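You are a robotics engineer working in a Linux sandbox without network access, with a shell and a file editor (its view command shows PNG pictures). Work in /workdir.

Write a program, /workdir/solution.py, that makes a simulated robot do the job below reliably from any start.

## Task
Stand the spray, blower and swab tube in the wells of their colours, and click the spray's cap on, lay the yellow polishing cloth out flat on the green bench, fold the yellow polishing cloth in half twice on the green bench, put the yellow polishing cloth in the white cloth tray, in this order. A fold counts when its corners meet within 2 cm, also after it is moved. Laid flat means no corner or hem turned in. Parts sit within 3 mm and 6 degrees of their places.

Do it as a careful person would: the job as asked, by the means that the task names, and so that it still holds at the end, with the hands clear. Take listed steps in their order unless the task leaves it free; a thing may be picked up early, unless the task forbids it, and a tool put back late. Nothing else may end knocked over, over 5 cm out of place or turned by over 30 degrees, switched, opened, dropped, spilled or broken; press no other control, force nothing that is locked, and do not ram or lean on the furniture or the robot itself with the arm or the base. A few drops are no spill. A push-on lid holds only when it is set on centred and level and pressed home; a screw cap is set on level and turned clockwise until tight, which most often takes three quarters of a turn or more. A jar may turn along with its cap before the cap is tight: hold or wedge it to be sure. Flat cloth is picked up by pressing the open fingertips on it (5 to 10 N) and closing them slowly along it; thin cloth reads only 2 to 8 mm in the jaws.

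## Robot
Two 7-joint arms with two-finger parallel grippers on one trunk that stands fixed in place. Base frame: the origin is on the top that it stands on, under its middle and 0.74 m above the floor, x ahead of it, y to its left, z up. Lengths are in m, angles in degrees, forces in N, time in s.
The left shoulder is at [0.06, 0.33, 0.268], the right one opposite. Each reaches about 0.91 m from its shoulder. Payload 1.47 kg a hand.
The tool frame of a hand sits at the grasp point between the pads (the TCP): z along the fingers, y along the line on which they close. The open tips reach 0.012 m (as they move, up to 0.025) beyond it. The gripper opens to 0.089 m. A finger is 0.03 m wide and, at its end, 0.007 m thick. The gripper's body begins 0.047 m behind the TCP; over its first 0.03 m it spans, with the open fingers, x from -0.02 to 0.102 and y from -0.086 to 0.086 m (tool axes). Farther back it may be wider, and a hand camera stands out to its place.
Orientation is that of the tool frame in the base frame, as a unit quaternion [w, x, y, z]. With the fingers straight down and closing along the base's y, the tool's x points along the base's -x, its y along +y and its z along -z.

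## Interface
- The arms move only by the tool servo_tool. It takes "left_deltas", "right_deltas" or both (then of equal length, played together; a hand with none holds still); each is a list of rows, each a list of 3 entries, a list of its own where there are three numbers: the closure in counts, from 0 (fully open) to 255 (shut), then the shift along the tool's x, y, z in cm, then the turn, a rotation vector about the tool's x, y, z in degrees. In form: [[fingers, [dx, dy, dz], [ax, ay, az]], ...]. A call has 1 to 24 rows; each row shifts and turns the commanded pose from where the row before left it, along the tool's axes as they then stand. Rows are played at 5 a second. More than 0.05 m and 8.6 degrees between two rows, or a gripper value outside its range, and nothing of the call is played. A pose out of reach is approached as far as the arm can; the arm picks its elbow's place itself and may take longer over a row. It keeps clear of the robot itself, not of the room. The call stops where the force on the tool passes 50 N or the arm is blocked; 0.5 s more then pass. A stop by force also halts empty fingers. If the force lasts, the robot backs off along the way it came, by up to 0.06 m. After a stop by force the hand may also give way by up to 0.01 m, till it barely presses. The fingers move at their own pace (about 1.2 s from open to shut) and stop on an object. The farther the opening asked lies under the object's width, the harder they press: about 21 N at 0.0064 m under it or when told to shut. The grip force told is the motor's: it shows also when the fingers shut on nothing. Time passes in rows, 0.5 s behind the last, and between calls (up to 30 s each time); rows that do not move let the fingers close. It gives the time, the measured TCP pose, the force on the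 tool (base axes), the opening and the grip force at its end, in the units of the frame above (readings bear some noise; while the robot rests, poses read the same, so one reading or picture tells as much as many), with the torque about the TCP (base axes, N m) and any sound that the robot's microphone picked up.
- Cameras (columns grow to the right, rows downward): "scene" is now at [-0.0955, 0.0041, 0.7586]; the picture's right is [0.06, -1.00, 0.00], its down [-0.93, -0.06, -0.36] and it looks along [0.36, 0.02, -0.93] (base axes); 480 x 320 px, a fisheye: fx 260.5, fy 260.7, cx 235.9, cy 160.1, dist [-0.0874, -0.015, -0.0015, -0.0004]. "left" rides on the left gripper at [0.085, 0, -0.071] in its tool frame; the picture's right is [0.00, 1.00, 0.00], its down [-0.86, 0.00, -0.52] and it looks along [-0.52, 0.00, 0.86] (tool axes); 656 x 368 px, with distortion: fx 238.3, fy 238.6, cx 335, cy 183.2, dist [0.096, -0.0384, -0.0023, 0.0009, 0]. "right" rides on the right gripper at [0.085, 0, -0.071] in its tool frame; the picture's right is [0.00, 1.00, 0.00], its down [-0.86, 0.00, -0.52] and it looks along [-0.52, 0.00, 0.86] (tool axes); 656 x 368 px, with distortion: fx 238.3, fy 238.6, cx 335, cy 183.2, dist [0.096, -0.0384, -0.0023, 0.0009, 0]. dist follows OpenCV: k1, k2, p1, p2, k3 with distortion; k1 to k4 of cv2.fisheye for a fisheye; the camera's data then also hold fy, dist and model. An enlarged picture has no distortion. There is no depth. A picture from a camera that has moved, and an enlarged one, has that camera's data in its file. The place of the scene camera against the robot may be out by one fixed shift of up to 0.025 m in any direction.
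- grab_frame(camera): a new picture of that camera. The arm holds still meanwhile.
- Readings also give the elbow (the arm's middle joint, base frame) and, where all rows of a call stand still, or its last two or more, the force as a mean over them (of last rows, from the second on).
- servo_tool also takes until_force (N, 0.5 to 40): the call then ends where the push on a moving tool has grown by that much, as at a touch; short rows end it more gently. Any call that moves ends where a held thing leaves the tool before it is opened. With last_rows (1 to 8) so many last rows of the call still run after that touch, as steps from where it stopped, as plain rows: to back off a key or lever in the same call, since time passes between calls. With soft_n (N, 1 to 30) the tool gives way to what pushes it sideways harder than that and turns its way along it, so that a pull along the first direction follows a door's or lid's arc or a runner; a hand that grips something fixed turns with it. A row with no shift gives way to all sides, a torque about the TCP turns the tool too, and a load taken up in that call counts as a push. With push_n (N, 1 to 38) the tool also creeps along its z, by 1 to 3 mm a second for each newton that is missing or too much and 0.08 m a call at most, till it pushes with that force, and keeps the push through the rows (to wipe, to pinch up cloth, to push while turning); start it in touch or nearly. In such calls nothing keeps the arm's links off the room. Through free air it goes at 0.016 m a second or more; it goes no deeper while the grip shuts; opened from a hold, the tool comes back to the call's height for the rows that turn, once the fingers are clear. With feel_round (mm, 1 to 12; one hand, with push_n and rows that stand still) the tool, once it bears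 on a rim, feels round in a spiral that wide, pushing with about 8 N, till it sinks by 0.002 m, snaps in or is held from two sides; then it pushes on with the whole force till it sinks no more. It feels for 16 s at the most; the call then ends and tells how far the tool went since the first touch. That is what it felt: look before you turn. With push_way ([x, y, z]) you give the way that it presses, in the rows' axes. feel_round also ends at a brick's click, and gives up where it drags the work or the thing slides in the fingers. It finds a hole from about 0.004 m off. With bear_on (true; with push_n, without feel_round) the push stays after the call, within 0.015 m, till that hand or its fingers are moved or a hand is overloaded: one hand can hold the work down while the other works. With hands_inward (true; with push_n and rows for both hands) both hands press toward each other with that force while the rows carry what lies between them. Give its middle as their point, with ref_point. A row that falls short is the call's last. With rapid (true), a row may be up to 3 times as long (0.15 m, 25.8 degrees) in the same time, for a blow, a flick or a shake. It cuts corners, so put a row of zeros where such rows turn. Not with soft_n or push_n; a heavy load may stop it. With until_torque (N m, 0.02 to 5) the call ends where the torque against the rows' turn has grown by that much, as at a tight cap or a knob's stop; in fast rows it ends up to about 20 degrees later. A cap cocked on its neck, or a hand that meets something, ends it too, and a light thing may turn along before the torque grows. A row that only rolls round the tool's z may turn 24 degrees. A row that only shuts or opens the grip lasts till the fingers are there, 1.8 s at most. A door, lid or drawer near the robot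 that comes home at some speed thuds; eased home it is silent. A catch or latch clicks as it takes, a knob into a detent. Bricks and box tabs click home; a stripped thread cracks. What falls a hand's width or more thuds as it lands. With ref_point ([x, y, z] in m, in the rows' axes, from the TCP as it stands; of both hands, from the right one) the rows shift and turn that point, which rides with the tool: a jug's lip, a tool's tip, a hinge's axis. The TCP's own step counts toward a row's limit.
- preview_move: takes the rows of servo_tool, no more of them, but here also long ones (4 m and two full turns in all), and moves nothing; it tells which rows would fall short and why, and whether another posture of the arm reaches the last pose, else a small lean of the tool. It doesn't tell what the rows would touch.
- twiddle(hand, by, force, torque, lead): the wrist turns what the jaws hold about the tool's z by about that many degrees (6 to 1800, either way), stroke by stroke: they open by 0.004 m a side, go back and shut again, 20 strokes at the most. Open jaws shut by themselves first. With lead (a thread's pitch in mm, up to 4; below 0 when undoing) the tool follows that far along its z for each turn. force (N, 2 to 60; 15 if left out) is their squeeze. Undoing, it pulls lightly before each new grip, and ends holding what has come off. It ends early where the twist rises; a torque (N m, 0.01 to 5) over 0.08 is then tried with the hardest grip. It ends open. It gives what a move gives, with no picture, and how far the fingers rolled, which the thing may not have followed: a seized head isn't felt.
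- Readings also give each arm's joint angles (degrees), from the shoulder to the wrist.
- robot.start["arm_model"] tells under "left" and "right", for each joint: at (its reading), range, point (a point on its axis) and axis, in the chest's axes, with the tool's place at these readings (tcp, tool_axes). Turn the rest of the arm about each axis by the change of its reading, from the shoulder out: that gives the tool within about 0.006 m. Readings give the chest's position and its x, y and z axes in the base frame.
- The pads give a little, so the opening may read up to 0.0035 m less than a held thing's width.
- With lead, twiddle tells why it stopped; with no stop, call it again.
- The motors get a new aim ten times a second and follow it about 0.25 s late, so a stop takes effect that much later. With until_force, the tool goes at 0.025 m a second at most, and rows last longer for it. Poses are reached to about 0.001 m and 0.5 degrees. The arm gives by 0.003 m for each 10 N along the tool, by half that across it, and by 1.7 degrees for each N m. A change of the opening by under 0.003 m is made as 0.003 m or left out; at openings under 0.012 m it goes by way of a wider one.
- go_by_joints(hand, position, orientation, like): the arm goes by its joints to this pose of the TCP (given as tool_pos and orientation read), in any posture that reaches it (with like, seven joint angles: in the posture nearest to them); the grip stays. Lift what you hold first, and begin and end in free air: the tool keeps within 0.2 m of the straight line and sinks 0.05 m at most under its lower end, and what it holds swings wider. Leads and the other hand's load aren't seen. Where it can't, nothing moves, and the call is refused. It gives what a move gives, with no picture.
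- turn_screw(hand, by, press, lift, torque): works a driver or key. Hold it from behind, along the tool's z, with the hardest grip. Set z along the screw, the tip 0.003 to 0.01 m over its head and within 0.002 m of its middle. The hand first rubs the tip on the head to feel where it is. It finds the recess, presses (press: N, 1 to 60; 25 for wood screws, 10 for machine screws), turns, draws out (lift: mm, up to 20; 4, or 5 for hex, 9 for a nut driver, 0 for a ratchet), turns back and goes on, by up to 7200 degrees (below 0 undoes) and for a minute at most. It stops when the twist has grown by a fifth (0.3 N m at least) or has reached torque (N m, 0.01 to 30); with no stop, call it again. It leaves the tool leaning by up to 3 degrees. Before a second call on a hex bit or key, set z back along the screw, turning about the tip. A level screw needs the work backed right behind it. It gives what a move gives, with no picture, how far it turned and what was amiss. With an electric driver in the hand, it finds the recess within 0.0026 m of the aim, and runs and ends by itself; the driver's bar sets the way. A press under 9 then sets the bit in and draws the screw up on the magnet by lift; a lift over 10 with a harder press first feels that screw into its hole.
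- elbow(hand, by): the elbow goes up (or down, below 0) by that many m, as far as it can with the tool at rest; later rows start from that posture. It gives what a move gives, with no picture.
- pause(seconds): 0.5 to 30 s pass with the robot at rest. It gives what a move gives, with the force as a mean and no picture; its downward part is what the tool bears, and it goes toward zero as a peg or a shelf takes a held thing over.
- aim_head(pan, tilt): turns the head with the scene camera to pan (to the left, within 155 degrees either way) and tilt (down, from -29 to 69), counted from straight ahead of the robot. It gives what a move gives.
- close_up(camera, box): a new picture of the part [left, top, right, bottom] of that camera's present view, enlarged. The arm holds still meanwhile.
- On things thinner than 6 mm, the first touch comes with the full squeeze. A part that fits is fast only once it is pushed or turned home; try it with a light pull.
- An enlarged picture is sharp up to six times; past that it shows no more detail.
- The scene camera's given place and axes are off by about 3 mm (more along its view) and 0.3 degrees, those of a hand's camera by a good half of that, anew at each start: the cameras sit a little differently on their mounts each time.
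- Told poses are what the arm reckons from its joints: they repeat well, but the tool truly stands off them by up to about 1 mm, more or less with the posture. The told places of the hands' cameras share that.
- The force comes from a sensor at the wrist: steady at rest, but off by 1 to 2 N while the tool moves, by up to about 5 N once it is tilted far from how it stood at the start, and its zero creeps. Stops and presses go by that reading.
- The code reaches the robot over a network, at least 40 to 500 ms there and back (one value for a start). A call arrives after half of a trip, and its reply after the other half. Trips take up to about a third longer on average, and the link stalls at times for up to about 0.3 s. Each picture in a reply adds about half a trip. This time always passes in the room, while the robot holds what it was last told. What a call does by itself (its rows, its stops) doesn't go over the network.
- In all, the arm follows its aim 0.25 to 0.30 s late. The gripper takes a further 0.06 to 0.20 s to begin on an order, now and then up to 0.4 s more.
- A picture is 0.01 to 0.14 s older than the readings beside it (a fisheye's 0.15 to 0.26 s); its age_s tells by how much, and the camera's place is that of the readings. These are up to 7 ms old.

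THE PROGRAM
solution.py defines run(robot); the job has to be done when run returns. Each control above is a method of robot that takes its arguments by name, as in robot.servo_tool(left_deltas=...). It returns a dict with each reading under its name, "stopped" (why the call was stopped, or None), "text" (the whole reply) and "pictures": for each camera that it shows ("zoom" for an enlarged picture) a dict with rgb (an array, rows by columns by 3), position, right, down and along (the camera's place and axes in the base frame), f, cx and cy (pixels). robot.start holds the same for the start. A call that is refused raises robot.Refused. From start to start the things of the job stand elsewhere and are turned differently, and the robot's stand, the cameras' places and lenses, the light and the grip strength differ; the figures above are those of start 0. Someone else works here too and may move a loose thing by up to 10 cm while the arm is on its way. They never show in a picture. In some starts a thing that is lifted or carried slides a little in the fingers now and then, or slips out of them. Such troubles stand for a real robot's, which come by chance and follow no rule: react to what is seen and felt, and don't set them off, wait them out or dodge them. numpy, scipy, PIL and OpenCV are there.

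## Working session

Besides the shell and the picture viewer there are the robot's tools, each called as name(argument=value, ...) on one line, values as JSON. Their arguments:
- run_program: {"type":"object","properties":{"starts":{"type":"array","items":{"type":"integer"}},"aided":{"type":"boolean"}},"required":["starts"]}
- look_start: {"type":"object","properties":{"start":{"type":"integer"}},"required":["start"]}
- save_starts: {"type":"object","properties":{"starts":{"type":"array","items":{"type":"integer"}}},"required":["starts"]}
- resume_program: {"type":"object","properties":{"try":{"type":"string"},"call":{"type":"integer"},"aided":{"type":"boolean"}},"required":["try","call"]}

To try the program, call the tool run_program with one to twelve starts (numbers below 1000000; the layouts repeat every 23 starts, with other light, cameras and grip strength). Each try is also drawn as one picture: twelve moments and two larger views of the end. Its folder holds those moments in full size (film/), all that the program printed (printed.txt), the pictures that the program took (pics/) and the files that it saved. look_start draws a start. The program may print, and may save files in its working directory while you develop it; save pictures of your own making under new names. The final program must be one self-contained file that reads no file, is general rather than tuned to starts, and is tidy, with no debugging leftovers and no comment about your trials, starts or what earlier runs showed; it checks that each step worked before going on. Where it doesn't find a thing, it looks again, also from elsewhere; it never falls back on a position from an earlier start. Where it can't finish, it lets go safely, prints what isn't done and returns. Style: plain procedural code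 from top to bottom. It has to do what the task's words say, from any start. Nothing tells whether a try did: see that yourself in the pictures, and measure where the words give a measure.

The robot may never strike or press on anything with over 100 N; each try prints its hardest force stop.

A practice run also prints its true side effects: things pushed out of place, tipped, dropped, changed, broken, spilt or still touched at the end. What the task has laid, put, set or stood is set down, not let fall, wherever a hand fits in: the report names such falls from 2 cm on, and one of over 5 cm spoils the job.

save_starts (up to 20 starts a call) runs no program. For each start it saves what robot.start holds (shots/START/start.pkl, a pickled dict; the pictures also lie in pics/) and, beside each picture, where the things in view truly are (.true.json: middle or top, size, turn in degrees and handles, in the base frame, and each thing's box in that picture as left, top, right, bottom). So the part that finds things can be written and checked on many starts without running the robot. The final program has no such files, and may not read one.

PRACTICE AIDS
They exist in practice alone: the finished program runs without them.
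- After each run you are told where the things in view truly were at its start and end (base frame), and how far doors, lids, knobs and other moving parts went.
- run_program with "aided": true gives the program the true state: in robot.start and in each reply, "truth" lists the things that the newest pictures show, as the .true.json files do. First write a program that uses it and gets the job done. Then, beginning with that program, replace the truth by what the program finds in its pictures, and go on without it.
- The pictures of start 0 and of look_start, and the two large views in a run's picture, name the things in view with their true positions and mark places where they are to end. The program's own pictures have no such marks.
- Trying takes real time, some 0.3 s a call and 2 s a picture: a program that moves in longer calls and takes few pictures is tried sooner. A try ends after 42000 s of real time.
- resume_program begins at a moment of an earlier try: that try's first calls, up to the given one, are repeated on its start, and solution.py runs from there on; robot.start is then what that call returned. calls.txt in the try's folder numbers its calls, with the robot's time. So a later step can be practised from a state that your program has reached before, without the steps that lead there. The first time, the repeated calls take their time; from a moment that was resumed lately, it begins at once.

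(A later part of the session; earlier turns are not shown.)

```bash
cd /workdir && cat src/e_cloth.py
```

```text
# ---------------------------------------------------------------- seeing the cloth

CLOTH = (0.29, 0.37)   # its short and its long side
THICKNESS = 0.001
CELL = 0.002           # the spacing of the points of its outline


def free_area():
    """The limits (near, far, right, left) of the bench's clear part, beside the tray and the rack."""
    top = cv2.morphologyEx(np.uint8(state["bench"]), cv2.MORPH_OPEN, np.ones((7, 7)))
    grid = bench_grid(0.005)
    beside = max(tray_parts(*state["tray"])[0][1][:, 1].max(), *(well[1] + 0.035 for well in state["wells"].values()))
    return 0.13, grid[top.sum(1) > 20, 0, 0].max(), beside, grid[0, top.sum(0) > 20, 1].max()


def cloth_outline(picture, z=0.003):
    """Evenly spaced points around the cloth, counterclockwise, or None."""
    grid = bench_grid(CELL)
    _, far, _, left = free_area()
    yellow = sample(picture["colour"]["yellow"], project(picture, grid + z * UP)) > 0.45
    yellow &= (grid[..., 0] < far + 0.05) & (grid[..., 1] < left + 0.01) & (grid[..., 1] > state["tray"][1] - 0.2)
    borders, _ = cv2.findContours(cv2.morphologyEx(np.uint8(yellow), cv2.MORPH_OPEN, np.ones((3, 3))),
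                                  cv2.RETR_EXTERNAL, cv2.CHAIN_APPROX_NONE)
    border = max(borders, key=cv2.contourArea, default=None)
    if border is None or cv2.contourArea(border) * CELL**2 < 0.006:
        return None
    points = ndimage.gaussian_filter1d(grid[border[:, 0, 1], border[:, 0, 0]], 1, axis=0, mode="wrap")
    points = points if area_of(points) > 0 else points[::-1]
    way = np.cumsum(norm(points - np.roll(points, 1, 0)))
    return np.transpose([np.interp(np.arange(0, way[-1], CELL), way, values, period=way[-1]) for values in points.T])


def area_of(points):
    return np.cross(points, np.roll(points, -1, 0))[:, 2].sum() / 2


def look_at_cloth(*first):
    """The cloth's outline as seen from above; first are lookouts to try before the usual ones."""
    for hand, pose in first + (("left", (vec(0.48, 0.16, 0.42), downward(0, 5))),
                               ("right", (vec(0.40, -0.12, 0.40), downward(60, 15))),
                               ("left", (vec(0.42, 0.10, 0.30), downward(-30, -15)))):
        points = cloth_outline(look_from(hand, pose))
        if points is not None:
            sharper = cloth_outline(close_up(hand, points, 20))
            return points if sharper is None else sharper
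    raise Trouble("the cloth was not found")


def corner_near(picture, guess, u, v, z=0.003):
    """The corner within 4 cm of a guess whose hems run off along u and v, or None."""
    steps = np.arange(-0.04, 0.1, 0.001)
    grid = at_height(guess, z) + steps[:, None, None] * u + steps[:, None] * v
    yellow, bench = (sample(picture["colour"][name], project(picture, grid)) for name in ("yellow", "bench"))
    bench = np.maximum(bench, grid[..., 0] > free_area()[1])
    borders = [np.maximum(np.gradient(yellow, axis=axis), 0) * ndimage.maximum_filter(bench, 11) for axis in (0, 1)]
    runs = [np.cumsum(ndimage.gaussian_filter1d(border, 2, axis), 1 - axis) for axis, border in enumerate(borders)]
    hems = np.array([runs[0][:80, 50:130] - runs[0][:80, 5:85], runs[1][50:130, :80] - runs[1][5:85, :80]])
    best = np.unravel_index(np.argmax(np.sqrt(np.maximum(hems, 0)).sum(0)), (80, 80))
    return at_height(grid[best], 0) if hems[:, best[0], best[1]].min() > 1.2 else None


def line_through(points):
    """The middle and the direction of a run of points, and how far they stray from that line."""
    middle = points.mean(0)
    way = np.linalg.svd(points - middle, full_matrices=False)[2][0]
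    return middle, way * np.sign(way @ (points[-1] - points[0])), np.std((points - middle) @ cross(UP, way))


def find_tips(points):
    """The jutting spots of an outline, each with the ways of its two edges and how much it is like a true corner."""
    ahead, behind = np.roll(points, -8, 0) - points, points - np.roll(points, 8, 0)
    bend = np.degrees(np.arctan2(np.cross(behind, ahead)[:, 2], (behind * ahead).sum(1)))
    tips = []
    for index in np.flatnonzero((bend > 35) & (bend == ndimage.maximum_filter1d(bend, 19, mode="wrap"))):
        (_, onward, stray_a), (_, back, stray_b) = (
            line_through(points.take(index + way * np.arange(3, 19), 0, mode="wrap")) for way in (1, -1))
        angle = angle_about(UP, onward, back) % 360
        worth = (ramp(-abs(angle - 88), -50, -12) * (0.4 + 0.6 * ramp(bend[index], 45, 75))
                 * (0.5 + 0.5 * ramp(-max(stray_a, stray_b), -0.002, -0.0006)))
        tips.append(dict(index=index, point=points[index], onward=onward, back=back, angle=angle, worth=worth))
    return tips


def fit_rectangle(points):
    """The corners of the four-sided figure whose sides follow the outline best, counterclockwise."""
    corners = np.c_[cv2.boxPoints(cv2.minAreaRect(np.float32(points[:, :2]))), np.zeros(4)]
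    corners = corners if area_of(corners) > 0 else corners[::-1]
    sides = []
    for a, b in zip(corners, np.roll(corners, -1, 0)):
        along, inward = (points - a) @ (b - a) / norm(b - a) ** 2, (points - a) @ cross(UP, unit(b - a))
        run = points[(np.abs(along - 0.5) < 0.42) & (inward < 0.045)]
        if len(run) < 10:
            return corners
        sides.append(line_through(run[np.argsort(run @ (b - a))]))
    return np.array([a + u * cross(b - a, v)[2] / cross(u, v)[2]
                     for (a, u, _), (b, v, _) in zip(sides[-1:] + sides, sides)])


def shape_of(points):
    """The corners of the outline's rectangle, its sides' lengths, and how far the outline strays from it."""
    corners = fit_rectangle(points)
    polygon = np.float32(corners[:, :2])
    stray = max(abs(cv2.pointPolygonTest(polygon, point[:2].tolist(), True)) for point in points)
    missing = max(norm(points - corner).min() for corner in corners)
    return corners, norm(np.roll(corners, -1, 0) - corners), max(stray, missing)


def is_flat(points):
    _, sides, stray = shape_of(points)
    return stray < 0.011 and np.all(np.sort(sides) > np.repeat(CLOTH, 2) - 0.018)


# ---------------------------------------------------------------- holding the cloth

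PINCH = 0.036          # the opening with which flat cloth is pinched
OFF_HEM = 0.044        # how far inside a hem the inner finger stands then, so that the outer one bears on the hem
OFF_CORNER = 0.037     # how far from a corner a hem is pinched


def tips_of(hand):
    return pose_of(hand)[0] + FINGER_REACH * pose_of(hand)[1][:, 2]


def tips_at(point, axes):
    """The pose in which the shut fingertips are over a point, their lowest edge at its height."""
    return point - FINGER_REACH * axes[:, 2] + (0.015 * abs(axes[2, 0]) + 0.007 * abs(axes[2, 1])) * UP, axes


def pinned(tip, axes, width, toward):
    """The pose in which one fingertip is at a point, and the other lies width away on the side of toward."""
    return tip - finger_reach(width) * axes[:, 2] + width / 2 * np.sign(axes[:, 1] @ toward) * axes[:, 1], axes


def leaning(hand, tips, yaw):
    """The pose with the fingertips at a point, the fingers as nearly straight down as the arm's reach allows."""
    out = at_height(tips - shoulder(hand), 0)
    reach = np.clip(norm(out), 0.235 + 0.42 * tips[2], 0.07 + np.sqrt(0.615**2 - tips[2] ** 2))
    lean = np.degrees(np.arcsin(np.clip((reach - norm(out)) / 0.247, -0.9, 0.9)))
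    return tips_at(tips, turn(cross(UP, unit(out)), lean) @ downward(yaw))


def arm_spheres(hand, pose):
    _, elbow, wrist = posture(hand, pose)
    links = np.vstack([np.linspace(shoulder(hand), elbow, 4), np.linspace(elbow, wrist, 6)])
    return np.vstack([hand_spheres(pose, PINCH), np.c_[links, np.full(len(links), 0.055)]])


def is_clear(waypoints):
    """Whether the hands can go through waypoints in easy postures, clear of each other and of the bench's things."""
    posts = bench_posts()
    if any(clearance(hand, [point[hand] for point in waypoints], PINCH, posts) < 0.004 for hand in waypoints[0]):
        return False
    for point in waypoints if len(waypoints[0]) == 2 else []:
        a, b = (arm_spheres(hand, point[hand]) for hand in HANDS)
        if (norm(a[:, None, :3] - b[:, :3]) - a[:, None, 3] - b[:, 3]).min() < 0.012:
            return False
    return True


def poses_at(grips, middle, yaw, half):
    """The poses of hands that hold the cloth on a line; grips tells each hand's end of it and its own turn from it."""
    return {hand: leaning(hand, middle + end * half * heading(yaw), yaw + own) for hand, (end, own) in grips.items()}


def through(grips, stations):
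    """Waypoints through stations (middle, yaw, half), close enough together to follow their curve."""
    waypoints = []
    for a, b in zip(stations, stations[1:]):
        swept = wrap(b[1] - a[1])
        count = 1 + int(max(norm(b[0] - a[0]) / 0.07, abs(swept) / 15))
        waypoints += [poses_at(grips, a[0] + share * (b[0] - a[0]), a[1] + share * swept, a[2] + share * (b[2] - a[2]))
                      for share in np.arange(count) / count]
    return waypoints + [poses_at(grips, *stations[-1])]


def landing(hem, way):
    """The points through which the fingertips bring a held hem down on a point, facing the yaw way."""
    profile = ((0.03, 0.04), (-0.005, 0.022), (-0.004, 0.013), (0, 0.005))
    return [hem - (OFF_HEM + behind) * heading(way) + z * UP for behind, z in profile]


def laying(grips, half, way, length, hem):
    """The waypoints that draw hanging cloth along the yaw way till its held hem lies at a point, or None.

    Its lower edge is first swept flat over the bench, lest it roll under."""
    near, _, right, _ = free_area()
    hang = length - OFF_HEM
    for run_up in (0.1, 0.07, 0.04, 0.01, -0.02):
        profile = ((run_up + 0.04, hang + 0.022), (run_up + 0.02, hang + 0.005), (0.2 * run_up - 0.03, hang - 0.04))
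        points = [hem - (length + behind) * heading(way) + z * UP for behind, z in profile] + landing(hem, way)
        waypoints = through(grips, [(point, way + 90, half) for point in points])
        if points[0][0] > near + 0.02 and points[0][1] > right + half and is_clear(waypoints):
            return waypoints
    return None


def lifting(grips, middle, yaw, half, hung, way):
    """The waypoints that lift a held edge to the point hung, turned to face along the yaw way."""
    return through(grips, [(at_height(middle, 0.3 * hung[2]), yaw, half),
                           (at_height(middle, min(hung[2], 0.24)), yaw, half), (hung, way + 90, half)])


def plan_hold(spots, way, hung, lay, halves=()):
    """How hands can pinch their spots, hang the cloth at the point hung and lay it down facing the yaw way, or None.

    A spot is (point, way of the held edge, end of that edge); lay(grips, half, way) plans the laying."""
    (first, edge, _), (last, _, _) = (pick(spots.values(), key=lambda spot: spot[2]) for pick in (min, max))
    middle, yaw, half = (first + last) / 2, yaw_of(last - first if len(spots) == 2 else edge), norm(last - first) / 2
    for turns in itertools.product((0, 180), repeat=len(spots)):
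        grips = {hand: (spots[hand][2], own) for hand, own in zip(spots, turns)}
        poses = {hand: pinned(point + 0.003 * UP, downward(yaw_of(edge) + grips[hand][1]), PINCH, cross(edge, UP))
                 for hand, (point, edge, _) in spots.items()}
        lift = lifting(grips, middle, yaw, half, hung, way)
        if is_clear([poses] + lift) and all(lay(grips, max(half, wide), way) for wide in halves or [half]):
            return dict(spots=spots, poses=poses, grips=grips, lift=lift, hung=hung, half=half, way=way, lay=lay)
    return None


def first_plan(plans):
    plan = next(filter(None, plans), None)
    if plan is None:
        raise Trouble("there is no room to take the cloth")
    return plan


def has_cloth(hands):
    return all(reading(hand, "width") > 0.0007 for hand in hands)


def aloft(hand, pose):
    return leaning(hand, at_height(pose[0], TRAVEL_Z - 0.02), yaw_of(pose[1][:, 0]))


def hover_over(poses):
    """Brings the hands to travel height over these poses."""
    for count, hand in enumerate(sorted(poses)):
        (swing if count else send_alone)(hand, aloft(hand, poses[hand]))


def pinch(hand, point, out, yaw, width=PINCH, step=0.0):
    """Pins the cloth at a point with one finger, and sweeps the other up to it from the side of out.

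    The hand rolls where the pinning finger stands higher by a step. Returns whether it has taken cloth."""
    def pose(opening, z):
        roll = np.degrees(np.arcsin(step / (max(opening, 0.025) + 0.007)))
        return pinned(at_height(point, step + z), turn(cross(UP, out), roll) @ downward(yaw), opening, out)
    state["opening"][hand] = width
    move({hand: pose(width, 0.04)}, step=0.03)
    set_opening([hand], width)
    glide({hand: pose(width, 0.012)}, {hand: pose(width, 0.003)}, step=0.007)
    play({hand: [pose_of(hand)] * 4}, push_n=7, bear_on=True)
    z, openings = pose_of(hand)[0][2] - pose(width, 0)[0][2], np.r_[np.linspace(width, 0.012, 9), [0] * 4]
    play({hand: [pose(opening, z) for opening in openings]}, openings, push_n=7)
    if not has_cloth([hand]):
        glide({hand: raised(pose_of(hand), 0.06)}, step=0.015)
    return has_cloth([hand])


def draw(waypoints, step=0.025):
    """Carries the cloth through waypoints, and makes sure that the hands still have it."""
    move(*waypoints, step=step)
    if not has_cloth(waypoints[0]):
        raise Trouble("the cloth slipped from the fingers")


def inward(hand, hands):
    """The way from a hand to the middle of these hands."""
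    return unit(at_height(np.mean([tips_of(other) for other in hands], 0) - tips_of(hand), 0))


def let_go(hands, way, opening=PINCH + 0.003):
    """Draws the leading fingers away; where the hands are level and low, pressed down so that they smooth the pinch out.

    Then lifts the hands a little, nearer together lest the cloth cling to them."""
    widths = np.r_[[0] * 3, np.linspace(0.012, opening, 9), [opening] * 2]
    for hand in hands:
        tips, axes = tips_of(hand), pose_of(hand)[1]
        press = dict(push_n=5) if tips[2] < 0.01 and abs(axes[2, 1]) < 0.02 else {}
        play({hand: [shifted(pinned(tips, axes, width, way), (not press) * width * abs(axes[2, 1]) * UP)
                     for width in widths]}, widths, **press)
    glide({hand: shifted(pose_of(hand), 0.005 * UP) for hand in hands},
          {hand: shifted(pose_of(hand), 0.012 * inward(hand, hands) + 0.035 * UP) for hand in hands}, step=0.01)


def lift_off(hands):
    """Takes the empty hands up to travel height, and feels whether the cloth still ties them together."""
    for _ in range(3):
        set_opening(hands, 0.05)
        closer = {hand: 0.015 * inward(hand, hands) for hand in hands}
        glide({hand: aloft(hand, shifted(pose_of(hand), closer[hand])) for hand in hands})
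        if len(hands) == 1 or not glide({hand: shifted(pose_of(hand), -3 * closer[hand]) for hand in hands},
                                        step=0.01, until_force=5):
            return
        glide({hand: shifted(pose_of(hand), 3 * closer[hand] - 0.12 * UP) for hand in hands}, step=0.02)
    raise Trouble("the cloth clings to the fingers")


def set_down(hands):
    """Lowers whatever cloth the hands still hold to the bench, and lets go."""
    near, far, right, left = free_area()
    holding = [hand for hand in hands if has_cloth([hand]) and state["opening"][hand] == 0]
    if holding:
        middle = np.mean([tips_of(hand) for hand in holding], 0)
        shift = np.clip(middle, (near + 0.2, right + 0.1, 0.012), (far - 0.15, left - 0.2, 0.012)) - middle
        shift *= 1 if middle[2] > 0.05 else UP
        glide({hand: leaning(hand, tips_of(hand) + shift + 0.01 * inward(hand, holding), yaw_of(pose_of(hand)[1][:, 0]))
               for hand in holding}, step=0.03)
    let_go(hands, np.zeros(3))
    lift_off(hands)


def stretch(grips, middle, yaw, half):
    """Draws the hands apart till the cloth between them is taut. Returns half their distance with a little slack."""
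    glide(*(poses_at(grips, middle, yaw, wider) for wider in np.arange(half, 0.24, 0.02)), step=0.01, until_force=2.5)
    return norm(tips_of("left") - tips_of("right")) / 2 - 0.005


# ---------------------------------------------------------------- spreading the cloth

def corner_pinch(tip, end):
    """Where to pinch a tip at the first (-1) or the last (1) end of a hem, and that hem's counterclockwise way."""
    hem = tip["onward"] if end < 0 else -tip["back"]
    return tip["point"] - end * OFF_CORNER * hem + OFF_HEM * cross(UP, hem), hem, end


def rank_pairs(points, released):
    """Pairs of tips in counterclockwise order, with first those most likely to be the two ends of one hem."""
    ranked = []
    for a, b in itertools.permutations(find_tips(points), 2):
        chord = b["point"] - a["point"]
        run = points.take(range(a["index"], b["index"] + len(points) * (b["index"] < a["index"])), 0, mode="wrap")
        if norm(chord) > 0.23 and len(run) < 0.56 * len(points):
            straight = ramp(-np.abs((run - a["point"]) @ cross(UP, unit(chord))).max(), -0.06, -0.015)
            side = max(ramp(-abs(norm(chord) - length + 0.008), -0.05, -0.015) for length in CLOTH)
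            again = sum(any(norm(tip["point"] - spot) < 0.075 for spot in released) for tip in (a, b))
            ranked.append((a["worth"] + b["worth"] + side * (0.4 + 0.6 * straight) + 2 * min(norm(chord), 0.42)
                           - (0, 0.2, 0.9)[again], a, b))
    ranked.sort(key=lambda pair: -pair[0])
    return [(a, b) for worth, a, b in ranked if worth > max(1.3, ranked[0][0] - 0.7)]


def spreading(grips, half, way):
    """The waypoints that lay the whole cloth down along the yaw way, or None."""
    _, far, right, left = free_area()
    width = 2 * (half + OFF_CORNER)
    length = np.interp(width, (0.1, 0.3, 0.35, 0.4, 0.46), (0.43, CLOTH[1], CLOTH[0], CLOTH[0], 0.24))
    middle = vec(far - 0.03 - (max(width, 0.32) if way % 180 else length) / 2, (right + left) / 2 - 0.01, 0)
    return laying(grips, half, way, length, middle + length / 2 * heading(way))


def spread_plans(points, released):
    """Ways to take the cloth, the best first: by two tips, else by one, which draws it out for the next round.

    It is always laid down with the outer fingers leading, so that its hem is not left turned in."""
    _, _, right, left = free_area()
    hung = vec(0.4, (right + left) / 2 - 0.04, 0.34)
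    for a, b in rank_pairs(points, released):
        options = [({"right": corner_pinch(a, -1), "left": corner_pinch(b, 1)}, 0),
                   ({"left": corner_pinch(a, -1), "right": corner_pinch(b, 1)}, 180)]
        for spots, way in options[::1 if a["point"][1] < b["point"][1] else -1]:
            yield plan_hold(spots, way, hung, spreading, [side / 2 - OFF_CORNER for side in CLOTH])
    tips = sorted(find_tips(points), key=lambda tip: -tip["worth"] - 4 * norm(tip["point"] - points.mean(0)))
    for (hand, way), tip, end in itertools.product((("left", 90), ("right", 0), ("right", -90)), tips, (-1, 1)):
        yield plan_hold({hand: corner_pinch(tip, end)}, way, hung + 0.1 * UP, spreading)


def hang_and_lay(plan):
    """Carries out a plan to take the cloth up and lay it down. Returns where the hands let it go."""
    grips, way, half = plan["grips"], plan["way"], plan["half"]
    hover_over(plan["poses"])
    for hand, (point, hem, _) in plan["spots"].items():
        out, yaw = cross(hem, UP), yaw_of(hem) + grips[hand][1]
        if not (pinch(hand, point, out, yaw) or pinch(hand, point + 0.008 * out, out, yaw, PINCH + 0.006)):
            raise Trouble("the fingers missed the cloth")
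    draw(plan["lift"])
    half = half and stretch(grips, plan["hung"], way + 90, half)
    draw(first_plan(plan["lay"](grips, half + more, way) for more in (0, 0.004, 0.008)))
    released = [at_height(tips_of(hand), 0) for hand in grips]
    let_go(grips, heading(way))
    lift_off(grips)
    return released


def spread_cloth():
    """Lays the cloth out flat. Returns its outline."""
    released = []
    for _ in range(12):
        points = look_at_cloth()
        if is_flat(points):
            return points
        plan = first_plan(spread_plans(points, released))
        try:
            released = hang_and_lay(plan)
        except Trouble:
            released = [point for point, _, _ in plan["spots"].values()]
            set_down(plan["grips"])
    raise Trouble("the cloth could not be laid out flat")
```

```bash
cd /workdir && cat src/f_fold.py src/z_main.py
```

```text
# ---------------------------------------------------------------- the first fold

LOWER_LAG = 0.21       # how far the lower hem trails the hands when half of the cloth has been laid


def take_corner(hand, spot, own):
    """Looks at a corner of the flat cloth from close by, and scoops up its hem beside it."""
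    point, hem, end = spot
    out = cross(hem, UP)
    for _ in range(3):
        move({hand: leaning(hand, at_height(point, 0.09), yaw_of(hem) + own)})
        guess = point + end * OFF_CORNER * hem + OFF_HEM * out
        corner = corner_near(photograph(hand), guess, -end * hem, -out)
        if corner is None or norm(at_height(corner - guess, 0)) > 0.025:
            raise Trouble("the cloth's corner is not where it was")
        if pinch(hand, point + at_height(corner - guess, 0), out, yaw_of(hem) + own):
            return
    raise Trouble("the fingers missed the cloth")


def lower_hem():
    """The middle of the place for the lower hem: along x, up to the far edge, where the left hand can get under it."""
    _, far, right, _ = free_area()
    return vec(far - 0.018 - CLOTH[1] / 2, max(right + 0.08, far - 0.555), 0)


def laying_over(grips, half, middle, yaw):
    """The waypoints that bring the held hem down on the lower hem, which runs through middle along yaw."""
    points = [middle - 0.1 * heading(yaw - 90) + 0.075 * UP] + landing(middle + 0.002 * heading(yaw - 90), yaw - 90)
    return through(grips, [(point, yaw, half) for point in points])


def laying_half(grips, half, way):
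    """The waypoints that sweep the lower half of the hanging cloth onto the bench and turn back over it, or None."""
    hang, hem = CLOTH[0] - OFF_HEM, lower_hem()
    profile = ((-0.08, hang + 0.02), (0.075, hang - 0.03), (LOWER_LAG, 0.09), (0.15, 0.087), (0.1, 0.075))
    waypoints = through(grips, [(hem - ahead * heading(way) + z * UP, way + 90, half) for ahead, z in profile])
    return waypoints if is_clear(waypoints + laying_over(grips, half, hem, way + 90)) else None


def first_fold_plans(corners):
    """Ways to take the flat cloth by both ends of a long hem."""
    tips = [dict(point=corners[k], onward=unit(corners[k - 3] - corners[k]), back=unit(corners[k - 1] - corners[k]))
            for k in range(4)]
    hems = sorted(zip(tips, tips[1:] + tips), key=lambda hem: -norm(hem[0]["point"] - hem[1]["point"]))[:2]
    hung = lower_hem() + [0, -0.05, CLOTH[0]]
    for (a, b), (first, last) in itertools.product(sorted(hems, key=lambda hem: -hem[0]["onward"] @ [1, -1, 0]),
                                                   (HANDS, HANDS[::-1])):
        yield plan_hold({first: corner_pinch(a, -1), last: corner_pinch(b, 1)}, -90, hung, laying_half)


def fold_lengthwise(points):
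    """Hangs the flat cloth by a long hem, lays its lower half on the bench, and lays the upper half back over that."""
    plan = first_plan(first_fold_plans(fit_rectangle(points)))
    grips, way = plan["grips"], plan["way"]
    hover_over(plan["poses"])
    for hand, (_, own) in grips.items():
        take_corner(hand, plan["spots"][hand], own)
    first, last = (tips_of(hand) for hand in grips)
    half = max(norm(last - first) / 2 - 0.001, CLOTH[1] / 2 - OFF_CORNER - 0.004)
    draw(lifting(grips, (first + last) / 2, yaw_of(last - first), half, plan["hung"], way))
    draw(first_plan([laying_half(grips, half, way)]))
    along = heading(way + 90)
    first, last = (corner_near(photograph(hand), lower_hem() + end * (half + OFF_CORNER) * along, -end * along,
                               -heading(way), 0.002) for hand, (end, _) in grips.items())
    if first is None or last is None or abs(norm(last - first) - CLOTH[1]) > 0.025:
        raise Trouble("the cloth's lower half did not lie flat")
    draw(laying_over(grips, half, (first + last) / 2, yaw_of(last - first)), step=0.015)
    let_go(grips, heading(yaw_of(last - first) - 90))
    lift_off(grips)


# ---------------------------------------------------------------- the second fold

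OVERHANG = 0.018       # how far the strip is slid over the bench's edge, to be taken by its faces
OFF_SIDE = 0.065       # how far from its open corner the strip's end is taken


def look_at_folded(layers):
    """The corners of the folded cloth, counterclockwise from the near open one. Makes sure that it is neat."""
    corners, _, stray = shape_of(look_at_cloth(("left", (lower_hem() + [0.12, 0.07, 0.3], downward(0, 10)))))
    corners = np.roll(corners, -np.argmin(corners @ [1, 1, 0]), 0) * [1, 1, 0]
    excess = norm(np.roll(corners, -1, 0) - corners) - np.tile([2 * CLOTH[1] / layers, CLOTH[0] / 2], 2) - 0.004
    if stray > 0.025 or np.abs(excess).max() > 0.025:
        raise Trouble("the cloth's corners do not meet")
    return corners


def bench_edge(picture, y):
    """Where the bench's far edge is in x, as a picture shows it on both sides of y."""
    x, across = np.meshgrid(free_area()[1] + np.arange(-0.03, 0.03, 0.0005), y + np.linspace(-0.2, 0.2, 41))
    bench = sample(picture["colour"]["bench"], project(picture, np.stack([x, across, 0 * x], -1)))
    clear = (bench[:, :20].min(1) > 0.5) & (bench[:, -20:].max(1) < 0.5)
    if clear.sum() < 3:
        raise Trouble("the bench's edge was not found")
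    return x[0, 0] + 0.0005 * np.median((bench[clear] > 0.3).sum(1))


def slide(corners, distance, inside):
    """Slides the folded cloth along its first crease, by a fingertip that far inside it."""
    along = unit(corners[2] - corners[3])
    spot = (corners[2] - (0.025 + max(distance, 0.02)) * along if distance > 0 else corners[3] + 0.07 * along)
    pose = tips_at(spot - inside * cross(UP, along) + 0.004 * UP, downward(yaw_of(along) - 90))
    hover_over({"left": pose})
    state["opening"]["left"] = 0
    move({"left": shifted(pose, 0.03 * UP)})
    glide({"left": pose}, step=0.007)
    play({"left": [shifted(pose, share * distance * along) for share in np.r_[0, 0, np.linspace(0, 1, 11)]]}, push_n=3)
    glide({"left": shifted(pose_of("left"), 0.04 * UP)}, step=0.02)


def end_pose(tip, along, lean, width=0):
    """The pose in which the left hand leans out along the strip, with its far fingertip at a point."""
    return pinned(tip, turn(cross(UP, along), lean) @ downward(yaw_of(along) - 90), width, -along)


def end_route(origin, along, stations):
    """Waypoints for a held end through stations (ahead of origin, height, lean), leaning less where reach is short."""
    return [{"left": first_plan(pose for pose in (end_pose(origin + ahead * along + z * UP, along, less)
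                                                  for less in range(lean, -60, -3))
                                if all(posture("left", shifted(pose, more * along)) for more in (0, 0.01)))}
            for ahead, z, lean in stations]


def far_end(corners):
    """The spot of the folded cloth's far end that is to be taken, its way along, and how far it overhangs the edge."""
    along = unit(corners[1] - corners[0] + corners[2] - corners[3])
    end = corners[1] + OFF_SIDE * unit(corners[2] - corners[1])
    return end, along, (end[0] - state["edge"]) / along[0]


def clamp_end(corners, layers):
    """Brings a finger up under the overhanging far end, and shuts the other on it. Returns whether it has all layers."""
    end, along, overhang = far_end(corners)
    spot = end - overhang * along

    def path(lean):
        deep = 0.01 - 0.08 * np.sin(np.radians(lean))
        return [end_pose(spot + out * along + z * UP, along, lean, 0.08)
                for out, z in ((0.04, 0.03), (0.04, deep), (0.014, deep), (0.006, -0.008), (0.004, 0.002))]
    lean = first_plan(lean for lean in (25, 22, 19, 16) if all(posture("left", pose) for pose in path(lean)))
    hover_over({"left": path(lean)[0]})
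    state["opening"]["left"] = 0.08
    move({"left": path(lean)[0]})
    move({"left": path(lean)[1]}, step=0.012)
    move(*({"left": pose} for pose in path(lean)[2:]), step=0.005)
    widths = np.r_[np.linspace(0.08, 0.012, 9), [0] * 4]
    play({"left": [end_pose(spot + 0.004 * along + (0.005 - width / 27) * UP, along, lean, width) for width in widths]},
         widths)
    if reading("left", "width") > (layers + 0.2) * THICKNESS:
        return True
    let_go(["left"], along)
    return False


def take_end(corners, layers):
    """Slides the folded cloth over the bench's edge and takes all layers of that end. Returns the cloth's corners."""
    state["edge"] = bench_edge(photograph("left"), corners[1][1])
    for _ in range(5):
        short = OVERHANG - far_end(corners)[2]
        if abs(short) > 0.005:
            slide(corners, short + 0.001, 0.012 if layers == 2 else CLOTH[0] / 4)
        elif clamp_end(corners, layers):
            return corners
        corners = look_at_folded(layers)
    raise Trouble("the folded cloth's end could not be taken")


def fold_crosswise(corners):
    """Hangs the strip by its far end, draws the other end up over the bench's edge, and lays the held end on that.

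    So all four corners come to lie by the edge, where the packet can be taken by them."""
    end, along, _ = far_end(take_end(corners, 2))
    in_jaws, origin = (end - tips_of("left")) @ along, vec(state["edge"], end[1], 0)
    hang, along = CLOTH[1] - in_jaws, heading(0)
    lag = hang - 0.005
    draw(end_route(origin, along, (
        (-0.03, 0.08, 10), (-0.15, 0.28, 0), (-0.15, hang + 0.03, 0), (0.04, hang + 0.025, 0), (0.04, hang - 0.04, 0),
        (-0.03, hang - 0.055, 0), (-0.15, 0.22, -10), (0.07 - lag, 0.09, -15), (0.02 - lag, 0.05, -15), (-lag, 0.05, -15),
        (0.04 - lag, 0.075, -10), (-0.22, 0.088, 0), (-0.12, 0.075, 12), (-0.07, 0.055, 20))))
    corner = corner_near(photograph("left"), origin + [-0.007, -OFF_SIDE, 0], -along, cross(UP, along))
    if corner is None or norm(corner - origin - [-0.007, -OFF_SIDE, 0]) > 0.025:
        raise Trouble("the strip's lower half did not lie well")
    draw(end_route(corner + [-in_jaws, OFF_SIDE, 0], along, ((-0.02, 0.025, 25), (0, 0.008, 25))), step=0.015)
    let_go(["left"], along)


# ---------------------------------------------------------------- stowing the cloth

def look_at_tray():
    """Finds the tray anew. Returns the outline of the cloth, where that is in view."""
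    x, y, _ = state["tray"]
    picture = look_from("right", (vec(x + 0.07, y, 0.26), downward(0, 5)))
    tray = find_tray(picture)
    state["tray"] = state["tray"] if tray is None else tray
    return cloth_outline(picture, TRAY_FLOOR + 0.004)


def stow_cloth(corners):
    """Takes the packet by the end where its corners are, so that they stay together, and lays it in the tray."""
    corners = take_end(corners, 4)
    end, along, _ = far_end(corners)
    start = at_height(tips_of("left"), 0)
    hang = ((start - corners) @ along).max()
    x, y, yaw = state["tray"]
    way = heading(wrap(2 * yaw) / 2)
    goal = vec(x, y, TRAY_FLOOR) + turn(UP, yaw_of(way) - yaw_of(along)) @ (start - corners.mean(0) - 0.01 * along)
    draw(end_route(start, along, ((-0.01, 0.04, 15), (-0.06, 0.14, 0), (-0.12, hang + 0.05, 0)))
         + end_route(goal, way, ((-hang, hang + 0.05, 0), (-hang, hang + 0.005, 0), (0.05 - hang, hang - 0.03, 0),
                                 (-0.045, 0.08, 10), (-0.01, 0.035, 20), (0, 0.007, 25))), step=0.02)
    let_go(["left"], way, 0.022)


def check_stowed():
    """Makes sure that the packet lies in the tray, and is still neat."""
    points = look_at_tray()
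    x, y, yaw = state["tray"]
    if points is None or np.any(np.abs((points - [x, y, 0]) @ turn(UP, yaw))[:, :2] > TRAY_HALF[:2]):
        raise Trouble("the cloth does not lie in the tray")
    _, sides, stray = shape_of(points)
    if stray > 0.025 or np.abs(np.sort(sides) - np.repeat(CLOTH, 2) / 2 - 0.004).max() > 0.025:
        raise Trouble("the cloth's corners do not meet")


# ---------------------------------------------------------------- the job

def let_go_safely():
    """Sets down whatever the hands hold."""
    for hand in HANDS:
        if state["opening"][hand] == 0 and reading(hand, "width") > 0.009:
            position, axes = pose_of(hand)
            glide({hand: (at_height(position, FINGER_REACH), axes)}, step=0.005, until_force=4)
            set_opening([hand], min(reading(hand, "width") + 0.014, OPEN))
    holding = [hand for hand in HANDS if state["opening"][hand] == 0 and has_cloth([hand])]
    if holding:
        set_down(holding)


def attempt(step, *arguments):
    """Runs a step. Returns what went wrong, or None."""
    try:
        step(*arguments)
        return None
    except Trouble as trouble:
        if step is not let_go_safely:
            attempt(let_go_safely)
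        return str(trouble)


def do_cloth():
    fold_lengthwise(spread_cloth())
    fold_crosswise(look_at_folded(2))
    look_at_tray()
    stow_cloth(look_at_folded(4))
    check_stowed()


def clear_hand(hand):
    rise(hand)
    swing(hand, parking(hand))


def run(robot):
    state.update(robot=robot, pose={}, mount={}, bench_colour={}, things={}, done=[], wells=None, tray=None,
                 bench=False, heard="", doubts=[], opening=dict.fromkeys(HANDS, OPEN))
    take_readings(robot.start)
    undone = {"the job": attempt(survey_bench)}
    if not undone["the job"]:
        for name in 2 * list(THINGS):
            if name not in state["done"] and (name != "cap" or "spray" in state["done"]):
                undone[f"putting the {name} in its place"] = attempt(put_home, name)
        if "spray" not in state["done"]:
            undone["putting the cap in its place"] = "the spray is not in its well"
        for _ in range(3):
            undone["folding and stowing the cloth"] = attempt(do_cloth)
            if not undone["folding and stowing the cloth"]:
                break
    for hand in HANDS:
        undone[f"taking the {hand} hand clear"] = attempt(clear_hand, hand)
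    for step, reason in undone.items():
        if reason:
            print(f"Not done: {step}, as {reason}.")
    for doubt in state["doubts"]:
        print(f"Not sure: {doubt}.")
```

```bash
cd /workdir && cat src/b_vision.py src/c_bench.py
```

```text
# ---------------------------------------------------------------- seeing

def project(picture, points):
    """Pixel places of points in the base frame."""
    seen = (np.asarray(points) - picture["position"]) @ picture["axes"].T
    depth = np.maximum(seen[..., 2], 1e-3)
    x, y = seen[..., 0] / depth, seen[..., 1] / depth
    k1, k2, p1, p2, k3 = picture["dist"]
    r2 = np.minimum(x * x + y * y, 3)
    scale = 1 + r2 * (k1 + r2 * (k2 + r2 * k3))
    x, y = x * scale + 2 * p1 * x * y + p2 * (r2 + 2 * x * x), y * scale + 2 * p2 * x * y + p1 * (r2 + 2 * y * y)
    return np.stack([picture["cx"] + picture["f"] * x, picture["cy"] + picture["fy"] * y], -1)


def point_under(picture, pixel, z):
    """The point at height z that a pixel shows."""
    lens = vec([picture["f"], 0, picture["cx"]], [0, picture["fy"], picture["cy"]], [0, 0, 1])
    ray = np.append(cv2.undistortPoints(vec([pixel]), lens, vec(*picture["dist"])).ravel(), 1) @ picture["axes"]
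    return picture["position"] + ray * (z - picture["position"][2]) / min(ray[2], -1e-3)


def ramp(values, low, high):
    return np.clip((values - low) / (high - low), 0, 1)


def develop(hand, shot):
    """Adds the corrected camera place and a map of each colour, judged against the bench's green.

    The camera's place is steadier than the tool's readings, so the hand's pose is taken from it."""
    picture = {"fy": shot["f"], "dist": np.zeros(5), **shot, "blurred": {},
               "axes": np.array([shot["right"], shot["down"], shot["along"]])}
    position, axes = pose_of(hand)
    mount = state["mount"].setdefault(hand, dict(
        picture, position=(shot["position"] - position) @ axes, axes=picture["axes"] @ axes, shift=np.zeros(3)))
    axes = Rotation.from_matrix(picture["axes"].T @ mount["axes"]).as_matrix()
    state["pose"][hand] = shot["position"] - axes @ mount["position"], axes
    picture["position"] = shot["position"] + axes @ mount["shift"]
    picture["smooth"] = cv2.GaussianBlur(np.float32(shot["rgb"]), (0, 0), 0.8)
    r, g, b = cv2.split(picture["smooth"] + 4)
    warm, cold = np.log(r / g), np.log(b / g)
    greenish = (warm > -0.7) & (warm < -0.12) & (cold > -0.35) & (cold < 0.1) & (cold > warm)
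    if greenish.mean() > 0.12 or hand not in state["bench_colour"]:
        state["bench_colour"][hand] = [np.median(channel[greenish]) for channel in (warm, cold, g)]
    bench_warm, bench_cold, bench_light = state["bench_colour"][hand]
    warm, cold, light = warm - bench_warm, cold - bench_cold, g / bench_light
    blue = cold - 0.5 * warm
    picture["light"] = light
    picture["colour"] = {
        "red": ramp(warm + np.minimum(cold, 0), 0.4, 0.9),
        "green": ramp(np.minimum(-warm, -cold), 0.04, 0.24),
        "blue": ramp(blue, 0.08, 0.28),
        "navy": ramp(blue, 0.2, 0.5),
        "pale": ramp(blue, 0.15, 0.28) * ramp(-blue, -0.55, -0.42) * ramp(light, 0.7, 0.9),
        "yellow": ramp(np.minimum(-cold, 2 * warm), 0.15, 0.75),
        "white": ramp(warm, 0.04, 0.16) * ramp(-np.abs(blue), -0.3, -0.2) * ramp(light, 0.8, 1.1),
        "bench": ramp(-np.maximum(np.abs(warm), 2 * np.abs(cold)), -0.22, -0.14) * ramp(light, 0.3, 0.5),
        "dark": ramp(-light, -0.85, -0.4)}
    return picture


def photograph(hand):
    return develop(hand, command("grab_frame", camera=hand)["pictures"][hand])


def close_up(hand, points, margin=12):
    """An enlarged picture of these points, taken by a hand's camera."""
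    position, axes = pose_of(hand)
    mount = state["mount"][hand]
    pixels = project(dict(mount, position=position + axes @ mount["position"], axes=mount["axes"] @ axes.T),
                     np.reshape(points, (-1, 3)))
    size = vec(*mount["rgb"].shape[1::-1])
    half = size / 2 * np.clip(((np.ptp(pixels, axis=0) + 2 * margin) / size).max(), 0.25, 1)
    middle = np.clip((pixels.min(0) + pixels.max(0)) / 2, half, size - half)
    box = [int(edge) for edge in (*(middle - half), *(middle + half))]
    return develop(hand, command("close_up", camera=hand, box=box)["pictures"]["zoom"])


def sample(image, pixels):
    pixels = np.float32(pixels)
    return cv2.remap(image, pixels.reshape(-1, pixels.shape[-2], 2), None, cv2.INTER_LINEAR)


def in_view(picture, points):
    pixels = project(picture, points)
    return np.all((pixels > 2) & (pixels < vec(*picture["rgb"].shape[1::-1]) - 4), -1)


def bench_grid(cell):
    """The points of a map of the bench's top; rows run along x, columns along y."""
    x, y = np.mgrid[WALL_X:0.8:cell, -0.7:0.7:cell]
    return np.stack([x, y, 0 * x], -1)


def outline(picture, points, count=96):
    """Spots along the outline of a convex body in a picture, their outward normals, and its length."""
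    hull = cv2.convexHull(np.float32(project(picture, points)))[:, 0]
    edges = np.roll(hull, -1, 0) - hull
    ends = np.cumsum(norm(edges) + 1e-6)
    marks = (np.arange(count) + 0.5) / count * ends[-1]
    index = np.searchsorted(ends, marks)
    ways = edges[index] / (norm(edges[index])[:, None] + 1e-6)
    return hull[index] + edges[index] - ways * (ends[index] - marks)[:, None], ways[:, ::-1] * [1, -1], ends[-1]


def contrast(picture, parts, gap, crisp=False):
    """How much of the outlines of coloured parts (colour, points) lies on that colour's border: 0 to 1.

    With crisp, a spot counts most where it lies on the very middle of the picture's edge."""
    total = length = 0
    for colour, points in parts:
        if (colour, gap) not in picture["blurred"]:
            picture["blurred"][colour, gap] = cv2.GaussianBlur(picture["colour"][colour], (0, 0), gap / 2)
        spots, outward, size = outline(picture, points)
        inside, outside = sample(picture["blurred"][colour, gap], [spots - gap * outward, spots + gap * outward])
        worth = inside - outside
        if crisp:
            a, b, c, d = sample(picture["smooth"], [spots + k * outward for k in (-3.5, -0.8, 0.8, 3.5)])
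            worth = np.maximum(worth, 0) * norm(b - c) / (norm(a - d) + 12)
        total, length = total + worth.mean() * size, length + size
    return total / length


def fit(picture, model, guess, reach):
    """Adjusts the parameters of model(parameters), starting about reach around a guess.

    Returns the score and the parameters."""
    best, reach = np.array(guess, float), np.array(reach)
    pixels = reach[0] * picture["f"] / norm(model(best)[0][1].mean(0) - picture["position"])
    for gap, crisp in ((np.clip(round(pixels), 2, 16), False), (np.clip(round(pixels / 3), 2, 5), False), (3, True)):
        steps = reach * (0.7 if crisp else gap) / pixels
        best = best + steps * optimize.minimize(
            lambda v: -contrast(picture, model(best + v * steps), gap, crisp), np.zeros(len(best)),
            method="Nelder-Mead", options=dict(initial_simplex=np.eye(len(best) + 1, len(best), -1),
                                               xatol=0.06, fatol=1, maxfev=150)).x
    return contrast(picture, model(best), 2), best


def blobs(picture, colour, least=12):
    """The middles of the largest patches of a colour."""
    patches = cv2.morphologyEx(np.uint8(picture["colour"][colour] > 0.5), cv2.MORPH_OPEN, np.ones((3, 3)))
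    _, _, stats, middles = cv2.connectedComponentsWithStats(patches)
    areas = stats[1:, cv2.CC_STAT_AREA]
    return [middles[1 + k] for k in np.argsort(-areas)[:6] if areas[k] >= least]


def blank(picture, parts):
    """A copy of a picture without the colours of these parts."""
    colours = dict(picture["colour"])
    for colour, points in parts:
        cover = np.ones_like(colours[colour])
        cv2.fillConvexPoly(cover, cv2.convexHull(np.int32(np.clip(project(picture, points), -5000, 5000))), 0)
        for name in ("blue", "navy", "pale") if colour in ("blue", "navy") else (colour,):
            colours[name] = colours[name] * cv2.erode(cover, np.ones((5, 5)))
    return dict(picture, colour=colours, blurred={})


def fingertips(pose):
    corners = [itertools.product((-0.0138, 0.0162), (s * 0.0444, s * 0.0514), (-0.007, 0.0103)) for s in (-1, 1)]
    return [("dark", pose[0] + vec(*box) @ pose[1].T) for box in corners]


def calibrate_camera(hand):
    """Finds how a hand's camera truly sits, from where it sees the open fingertips."""
    photograph(hand)
    picture = close_up(hand, [points for _, points in fingertips(pose_of(hand))])
    pose = pose_of(hand)
    score, shift = fit(picture, lambda v: fingertips(shifted(pose, -pose[1] @ v)), np.zeros(3), [0.002] * 3)
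    if score > 0.25 and norm(shift) < 0.008:
        state["mount"][hand]["shift"] += shift


# ---------------------------------------------------------------- the things on the bench

# Each thing is round: its coloured bands and its bulk are lists of (height, radius). The middle of the pads
# takes it at "grip" (height, thickness) where it stands, else at "waist". A thing's place is a pair (foot, axis).
THINGS = {
    "spray": dict(colour="pale", radius=0.017, height=0.11, grip=(0.068, 0.0335), waist=(0.062, 0.0335), bands=[
        ("blue", [(0, 0.0168), (0.0145, 0.0168)]), ("blue", [(0.0563, 0.0173), (0.079, 0.0168), (0.086, 0.008)])],
        bulk=[(0.086, 0.017), (0.116, 0.0135)], mark=("navy", 0.064)),
    "blower": dict(colour="red", radius=0.023, height=0.125, grip=(0.081, 0.014), waist=(0.03, 0.046), bands=[
        ("red", [(0, 0.023), (0.0432, 0.023), (0.075, 0.007)]), ("dark", [(0.077, 0.0073), (0.124, 0.002)])],
        bulk=[(0.055, 0.023), (0.075, 0.016), (0.125, 0.007)], mark=("red", 0.01)),
    "swab tube": dict(colour="green", radius=0.0145, height=0.09, grip=(0.07, 0.029), waist=(0.055, 0.028), bands=[
        ("green", [(0, 0.0138), (0.0325, 0.0138)]), ("green", [(0.07, 0.0138), (0.08, 0.0145), (0.09, 0.0145)])],
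        bulk=[(0.09, 0.015)], mark=("green", 0.026)),
    "cap": dict(colour="navy", radius=0.0135, height=0.03, grip=(0.024, 0.0266), waist=(0.024, 0.0266), bands=[
        ("navy", [(0, 0.0133), (0.0285, 0.0133)])],
        bulk=[(0.03, 0.0135)], mark=("navy", 0.015))}
WELL_OF = {"spray": "blue", "blower": "red", "swab tube": "green"}
WELL_RADIUS = {"green": 0.0187, "red": 0.0278, "blue": 0.0217}
WELL_FLOOR, WELL_RIM = 0.005, 0.0335
TRAY_HALF, TRAY_FLOOR, TRAY_RIM = vec(0.12, 0.10, 0), 0.004, 0.025
CIRCLE = np.array([heading(angle)[:2] for angle in range(0, 360, 12)])


def round_parts(bands, foot, axis=UP):
    a = unit(cross(axis, [0.3, 0.5, 0.01]))
    ring = CIRCLE @ [a, cross(axis, a)]
    return [(colour, np.vstack([foot + height * axis + radius * ring for height, radius in profile]))
            for colour, profile in bands]


def thing_parts(name, foot, axis=UP):
    return round_parts(THINGS[name]["bands"], foot, axis)


def well_parts(colour, middle):
    radius = WELL_RADIUS[colour]
    return round_parts([(colour, [(WELL_FLOOR, radius), (WELL_RIM, radius)])], at_height(middle, 0))


def tray_parts(x, y, yaw):
    corners = vec(*itertools.product((-1, 1), (-1, 1), (0,))) * TRAY_HALF @ turn(UP, yaw).T + [x, y, 0]
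    return [("white", np.vstack([corners + 0.002 * UP, corners + TRAY_RIM * UP]))]


def in_work_area(point):
    return WALL_X < point[0] < 0.75 and abs(point[1]) < 0.6


def find_wells(picture):
    """The middles of the rack's wells by colour, or None: three rings in a close row."""
    rings = {colour: [] for colour in WELL_RADIUS}
    for colour, found in rings.items():
        for pixel in blobs(picture, colour):
            guess = point_under(picture, pixel, 0.02)
            if in_work_area(guess):
                found.append(fit(picture, lambda v: well_parts(colour, v), guess[:2], [0.008] * 2))
    for trio in sorted(itertools.product(*rings.values()), key=lambda trio: -sum(score for score, _ in trio)):
        gaps = sorted(norm(a[1] - b[1]) for a, b in itertools.combinations(trio, 2))
        if min(score for score, _ in trio) > 0.5 and gaps[1] < 0.075 and gaps[0] + gaps[1] - gaps[2] < 0.003:
            return {colour: at_height(middle, WELL_FLOOR) for colour, (_, middle) in zip(rings, trio)}
    return None


def find_tray(picture):
    """The tray's (x, y, yaw), or None."""
    fits = [fit(picture, lambda v: tray_parts(*v), [*guess[:2], yaw], [0.02, 0.02, 8])
            for guess in (point_under(picture, pixel, 0.015) for pixel in blobs(picture, "white", 3000))
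            if in_work_area(guess) for yaw in (0, 45, 90, 135)]
    score, place = max(fits, key=lambda found: found[0], default=(0, None))
    return place if score > 0.55 and in_view(picture, tray_parts(*place)[0][1]).all() else None


def without_others(picture, name):
    """A picture without the wells and the other things whose colour could be taken for this one's."""
    parts = [part for colour, middle in state["wells"].items() for part in well_parts(colour, middle)]
    if name == "cap" and "spray" in state["things"]:
        parts += thing_parts("spray", *state["things"]["spray"])
    return blank(picture, parts)


def floor_at(point):
    """The height of what a loose thing rests on there."""
    x, y, yaw = state["tray"]
    if any(norm((point - middle)[:2]) < 0.03 for middle in state["wells"].values()):
        return WELL_FLOOR
    inside = np.all(np.abs((point - [x, y, 0]) @ turn(UP, yaw))[:2] < TRAY_HALF[:2])
    return TRAY_FLOOR if inside else 0.0


def fit_standing(picture, name, guess, reach=0.008):
    z = floor_at(guess)
    score, found = fit(picture, lambda v: thing_parts(name, at_height(v, z)), guess[:2], [reach] * 2)
    return score, (at_height(found, z), UP)


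def fit_lying(picture, name, middle, yaw, reach=0.008):
    thing = THINGS[name]

    def place(v):
        centre = at_height(v, floor_at(middle) + thing["radius"])
        return centre - heading(v[2]) * thing["height"] / 2, heading(v[2])
    score, found = fit(picture, lambda v: thing_parts(name, *place(v)), [*middle[:2], yaw], [reach, reach, 15])
    (foot, axis), (colour, height) = place(found), thing["mark"]
    mark = foot + height * axis + thing["radius"] * unit(cross(cross(axis, picture["position"] - foot), axis))
    return score * (0.7 + 0.3 * sample(picture["colour"][colour], project(picture, [[mark]]))[0, 0]), (foot, axis)


def find_thing(picture, name):
    """The score and the place of a loose thing's best match in a picture, standing or lying."""
    thing, picture = THINGS[name], without_others(picture, name)
    spots = [(pixel, (profile[0][0] + profile[-1][0]) / 2)
             for pixel in blobs(picture, thing["colour"]) for _, profile in thing["bands"]]
    guesses = [point_under(picture, pixel, height) for pixel, height in spots]
    fits = [fit_standing(picture, name, guess) for guess in guesses if in_work_area(guess)]
    best = max(fits, key=lambda found: found[0], default=(0, None))
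    if best[0] < 0.6:
        guesses = [(point_under(picture, pixel, thing["radius"]) + heading(yaw) * (thing["height"] / 2 - height), yaw)
                   for pixel, height in spots for yaw in range(0, 360, 20)]
        guesses = [(middle, yaw) for middle, yaw in guesses if in_work_area(middle)]
        guesses.sort(key=lambda guess: -contrast(picture, thing_parts(
            name, guess[0] - heading(guess[1]) * thing["height"] / 2, heading(guess[1])), 4))
        fits = [fit_lying(picture, name, *guess) for guess in guesses[:4]]
        foot, axis = max(fits, key=lambda found: found[0], default=(0, (np.zeros(3), UP)))[1]
        fits += [fit_lying(picture, name, foot + share * thing["height"] * axis, yaw_of(-axis)) for share in (0.3, 0.5)]
        best = max([best] + [(score - 0.08, place) for score, place in fits], key=lambda found: found[0])
    return best


def spot_things(picture):
    """Notes the place of each loose thing that a picture shows, and returns their names."""
    seen = []
    for name in THINGS:
        if name not in state["done"]:
            score, place = find_thing(picture, name)
            if score > 0.3:
                state["things"][name] = place
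                seen.append(name)
    return seen


def lookouts():
    return [("right", (vec(0.40, -0.27, 0.33), downward(90, 20))), ("right", (vec(0.38, -0.20, 0.26), downward(0, -10))),
            ("right", (vec(0.52, -0.36, 0.28), downward(-5, 5))), ("right", (vec(0.29, -0.14, 0.26), downward(50, -12))),
            ("right", (vec(0.30, -0.52, 0.26), downward(-50, -15))), ("right", (vec(0.45, -0.02, 0.33), downward(20, 15))),
            ("left", (vec(0.42, 0.20, 0.36), downward(0, 15))), ("left", (vec(0.29, 0.14, 0.26), downward(-50, -12)))]


def parking(hand):
    return vec(0.36, 0.52 * SIDE[hand], 0.27), downward(30 * SIDE[hand], -5)


def rise(hand):
    """Takes a hand up to travel height."""
    pose = pose_of(hand)
    if pose[0][2] < TRAVEL_Z - 0.01:
        if abs(reading(hand, "joint angles")[2]) > 10:
            command("elbow", hand=hand, by=0.1)
        glide(*({hand: step} for step in approach(hand, pose)[2::-1]))


def send_alone(hand, pose):
    """Takes an empty hand to a pose in free air, with the other hand out of its way."""
    other = HANDS[hand == "left"]
    if pose_of(other)[0][1] * SIDE[other] < 0.4:
        rise(other)
        swing(other, parking(other))
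    rise(hand)
    swing(hand, pose)


def look_from(hand, pose):
    """Takes a picture from a pose, and notes where it shows the bench's top."""
    state["opening"][hand] = OPEN
    send_alone(hand, pose)
    if reading(hand, "width") < OPEN - 0.003:
        set_opening([hand], OPEN)
    if hand not in state["mount"]:
        calibrate_camera(hand)
    picture = photograph(hand)
    state["bench"] = state["bench"] | (sample(picture["colour"]["bench"], project(picture, bench_grid(0.005))) > 0.5)
    return picture


def survey_bench():
    """Looks from one place after another until the rack, the tray and the loose things are found."""
    pictures = []
    for lookout in lookouts():
        pictures.append(look_from(*lookout))
        state["wells"] = state["wells"] or find_wells(pictures[-1])
        if state["tray"] is None:
            state["tray"] = find_tray(pictures[-1])
        while pictures and state["wells"] and state["tray"] is not None:
            spot_things(pictures.pop(0))
        if len(state["things"]) == len(THINGS):
            break
    if pictures:
        raise Trouble("the rack or the tray was not found")
    bearing = yaw_of(state["wells"]["red"] - shoulder("right"))
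    over = at_height(state["wells"]["red"], TRAVEL_Z) + 0.1 * heading(bearing), downward(bearing, -15)
    picture = look_from("right", unfolded("right", over))
    rings = [points for colour, middle in state["wells"].items() for _, points in well_parts(colour, middle)]
    state["wells"] = find_wells(close_up("right", rings, 20)) or find_wells(picture) or state["wells"]


def search_for(name):
    for lookout in lookouts():
        if name in spot_things(look_from(*lookout)):
            return
    raise Trouble(f"the {name} was not found")


def bench_posts(but=None):
    """Upright cylinders (x, y, radius, top) that cover what stands on the bench."""
    posts = robot_posts() + [(*middle[:2], WELL_RADIUS[colour], WELL_RIM) for colour, middle in state["wells"].items()]
    x, y, yaw = state["tray"]
    rim = [TRAY_HALF * [a, b, 0] for a in np.linspace(-1, 1, 21) for b in np.linspace(-1, 1, 17)
           if 1 in (abs(a), abs(b))]
    posts += [(*(turn(UP, yaw) @ point + [x, y, 0])[:2], 0.003, TRAY_RIM) for point in rim]
    for name, (foot, axis) in state["things"].items():
        thing = THINGS[name]
        if name != but and axis[2] > 0.5:
            posts += [(*foot[:2], radius, foot[2] + top) for top, radius in thing["bulk"]]
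        elif name != but:
            posts += [(*(foot + share * thing["height"] * axis)[:2], thing["radius"], foot[2] + thing["radius"])
                      for share in (0.1, 0.3, 0.5, 0.7, 0.9)]
    return np.array(posts)
```

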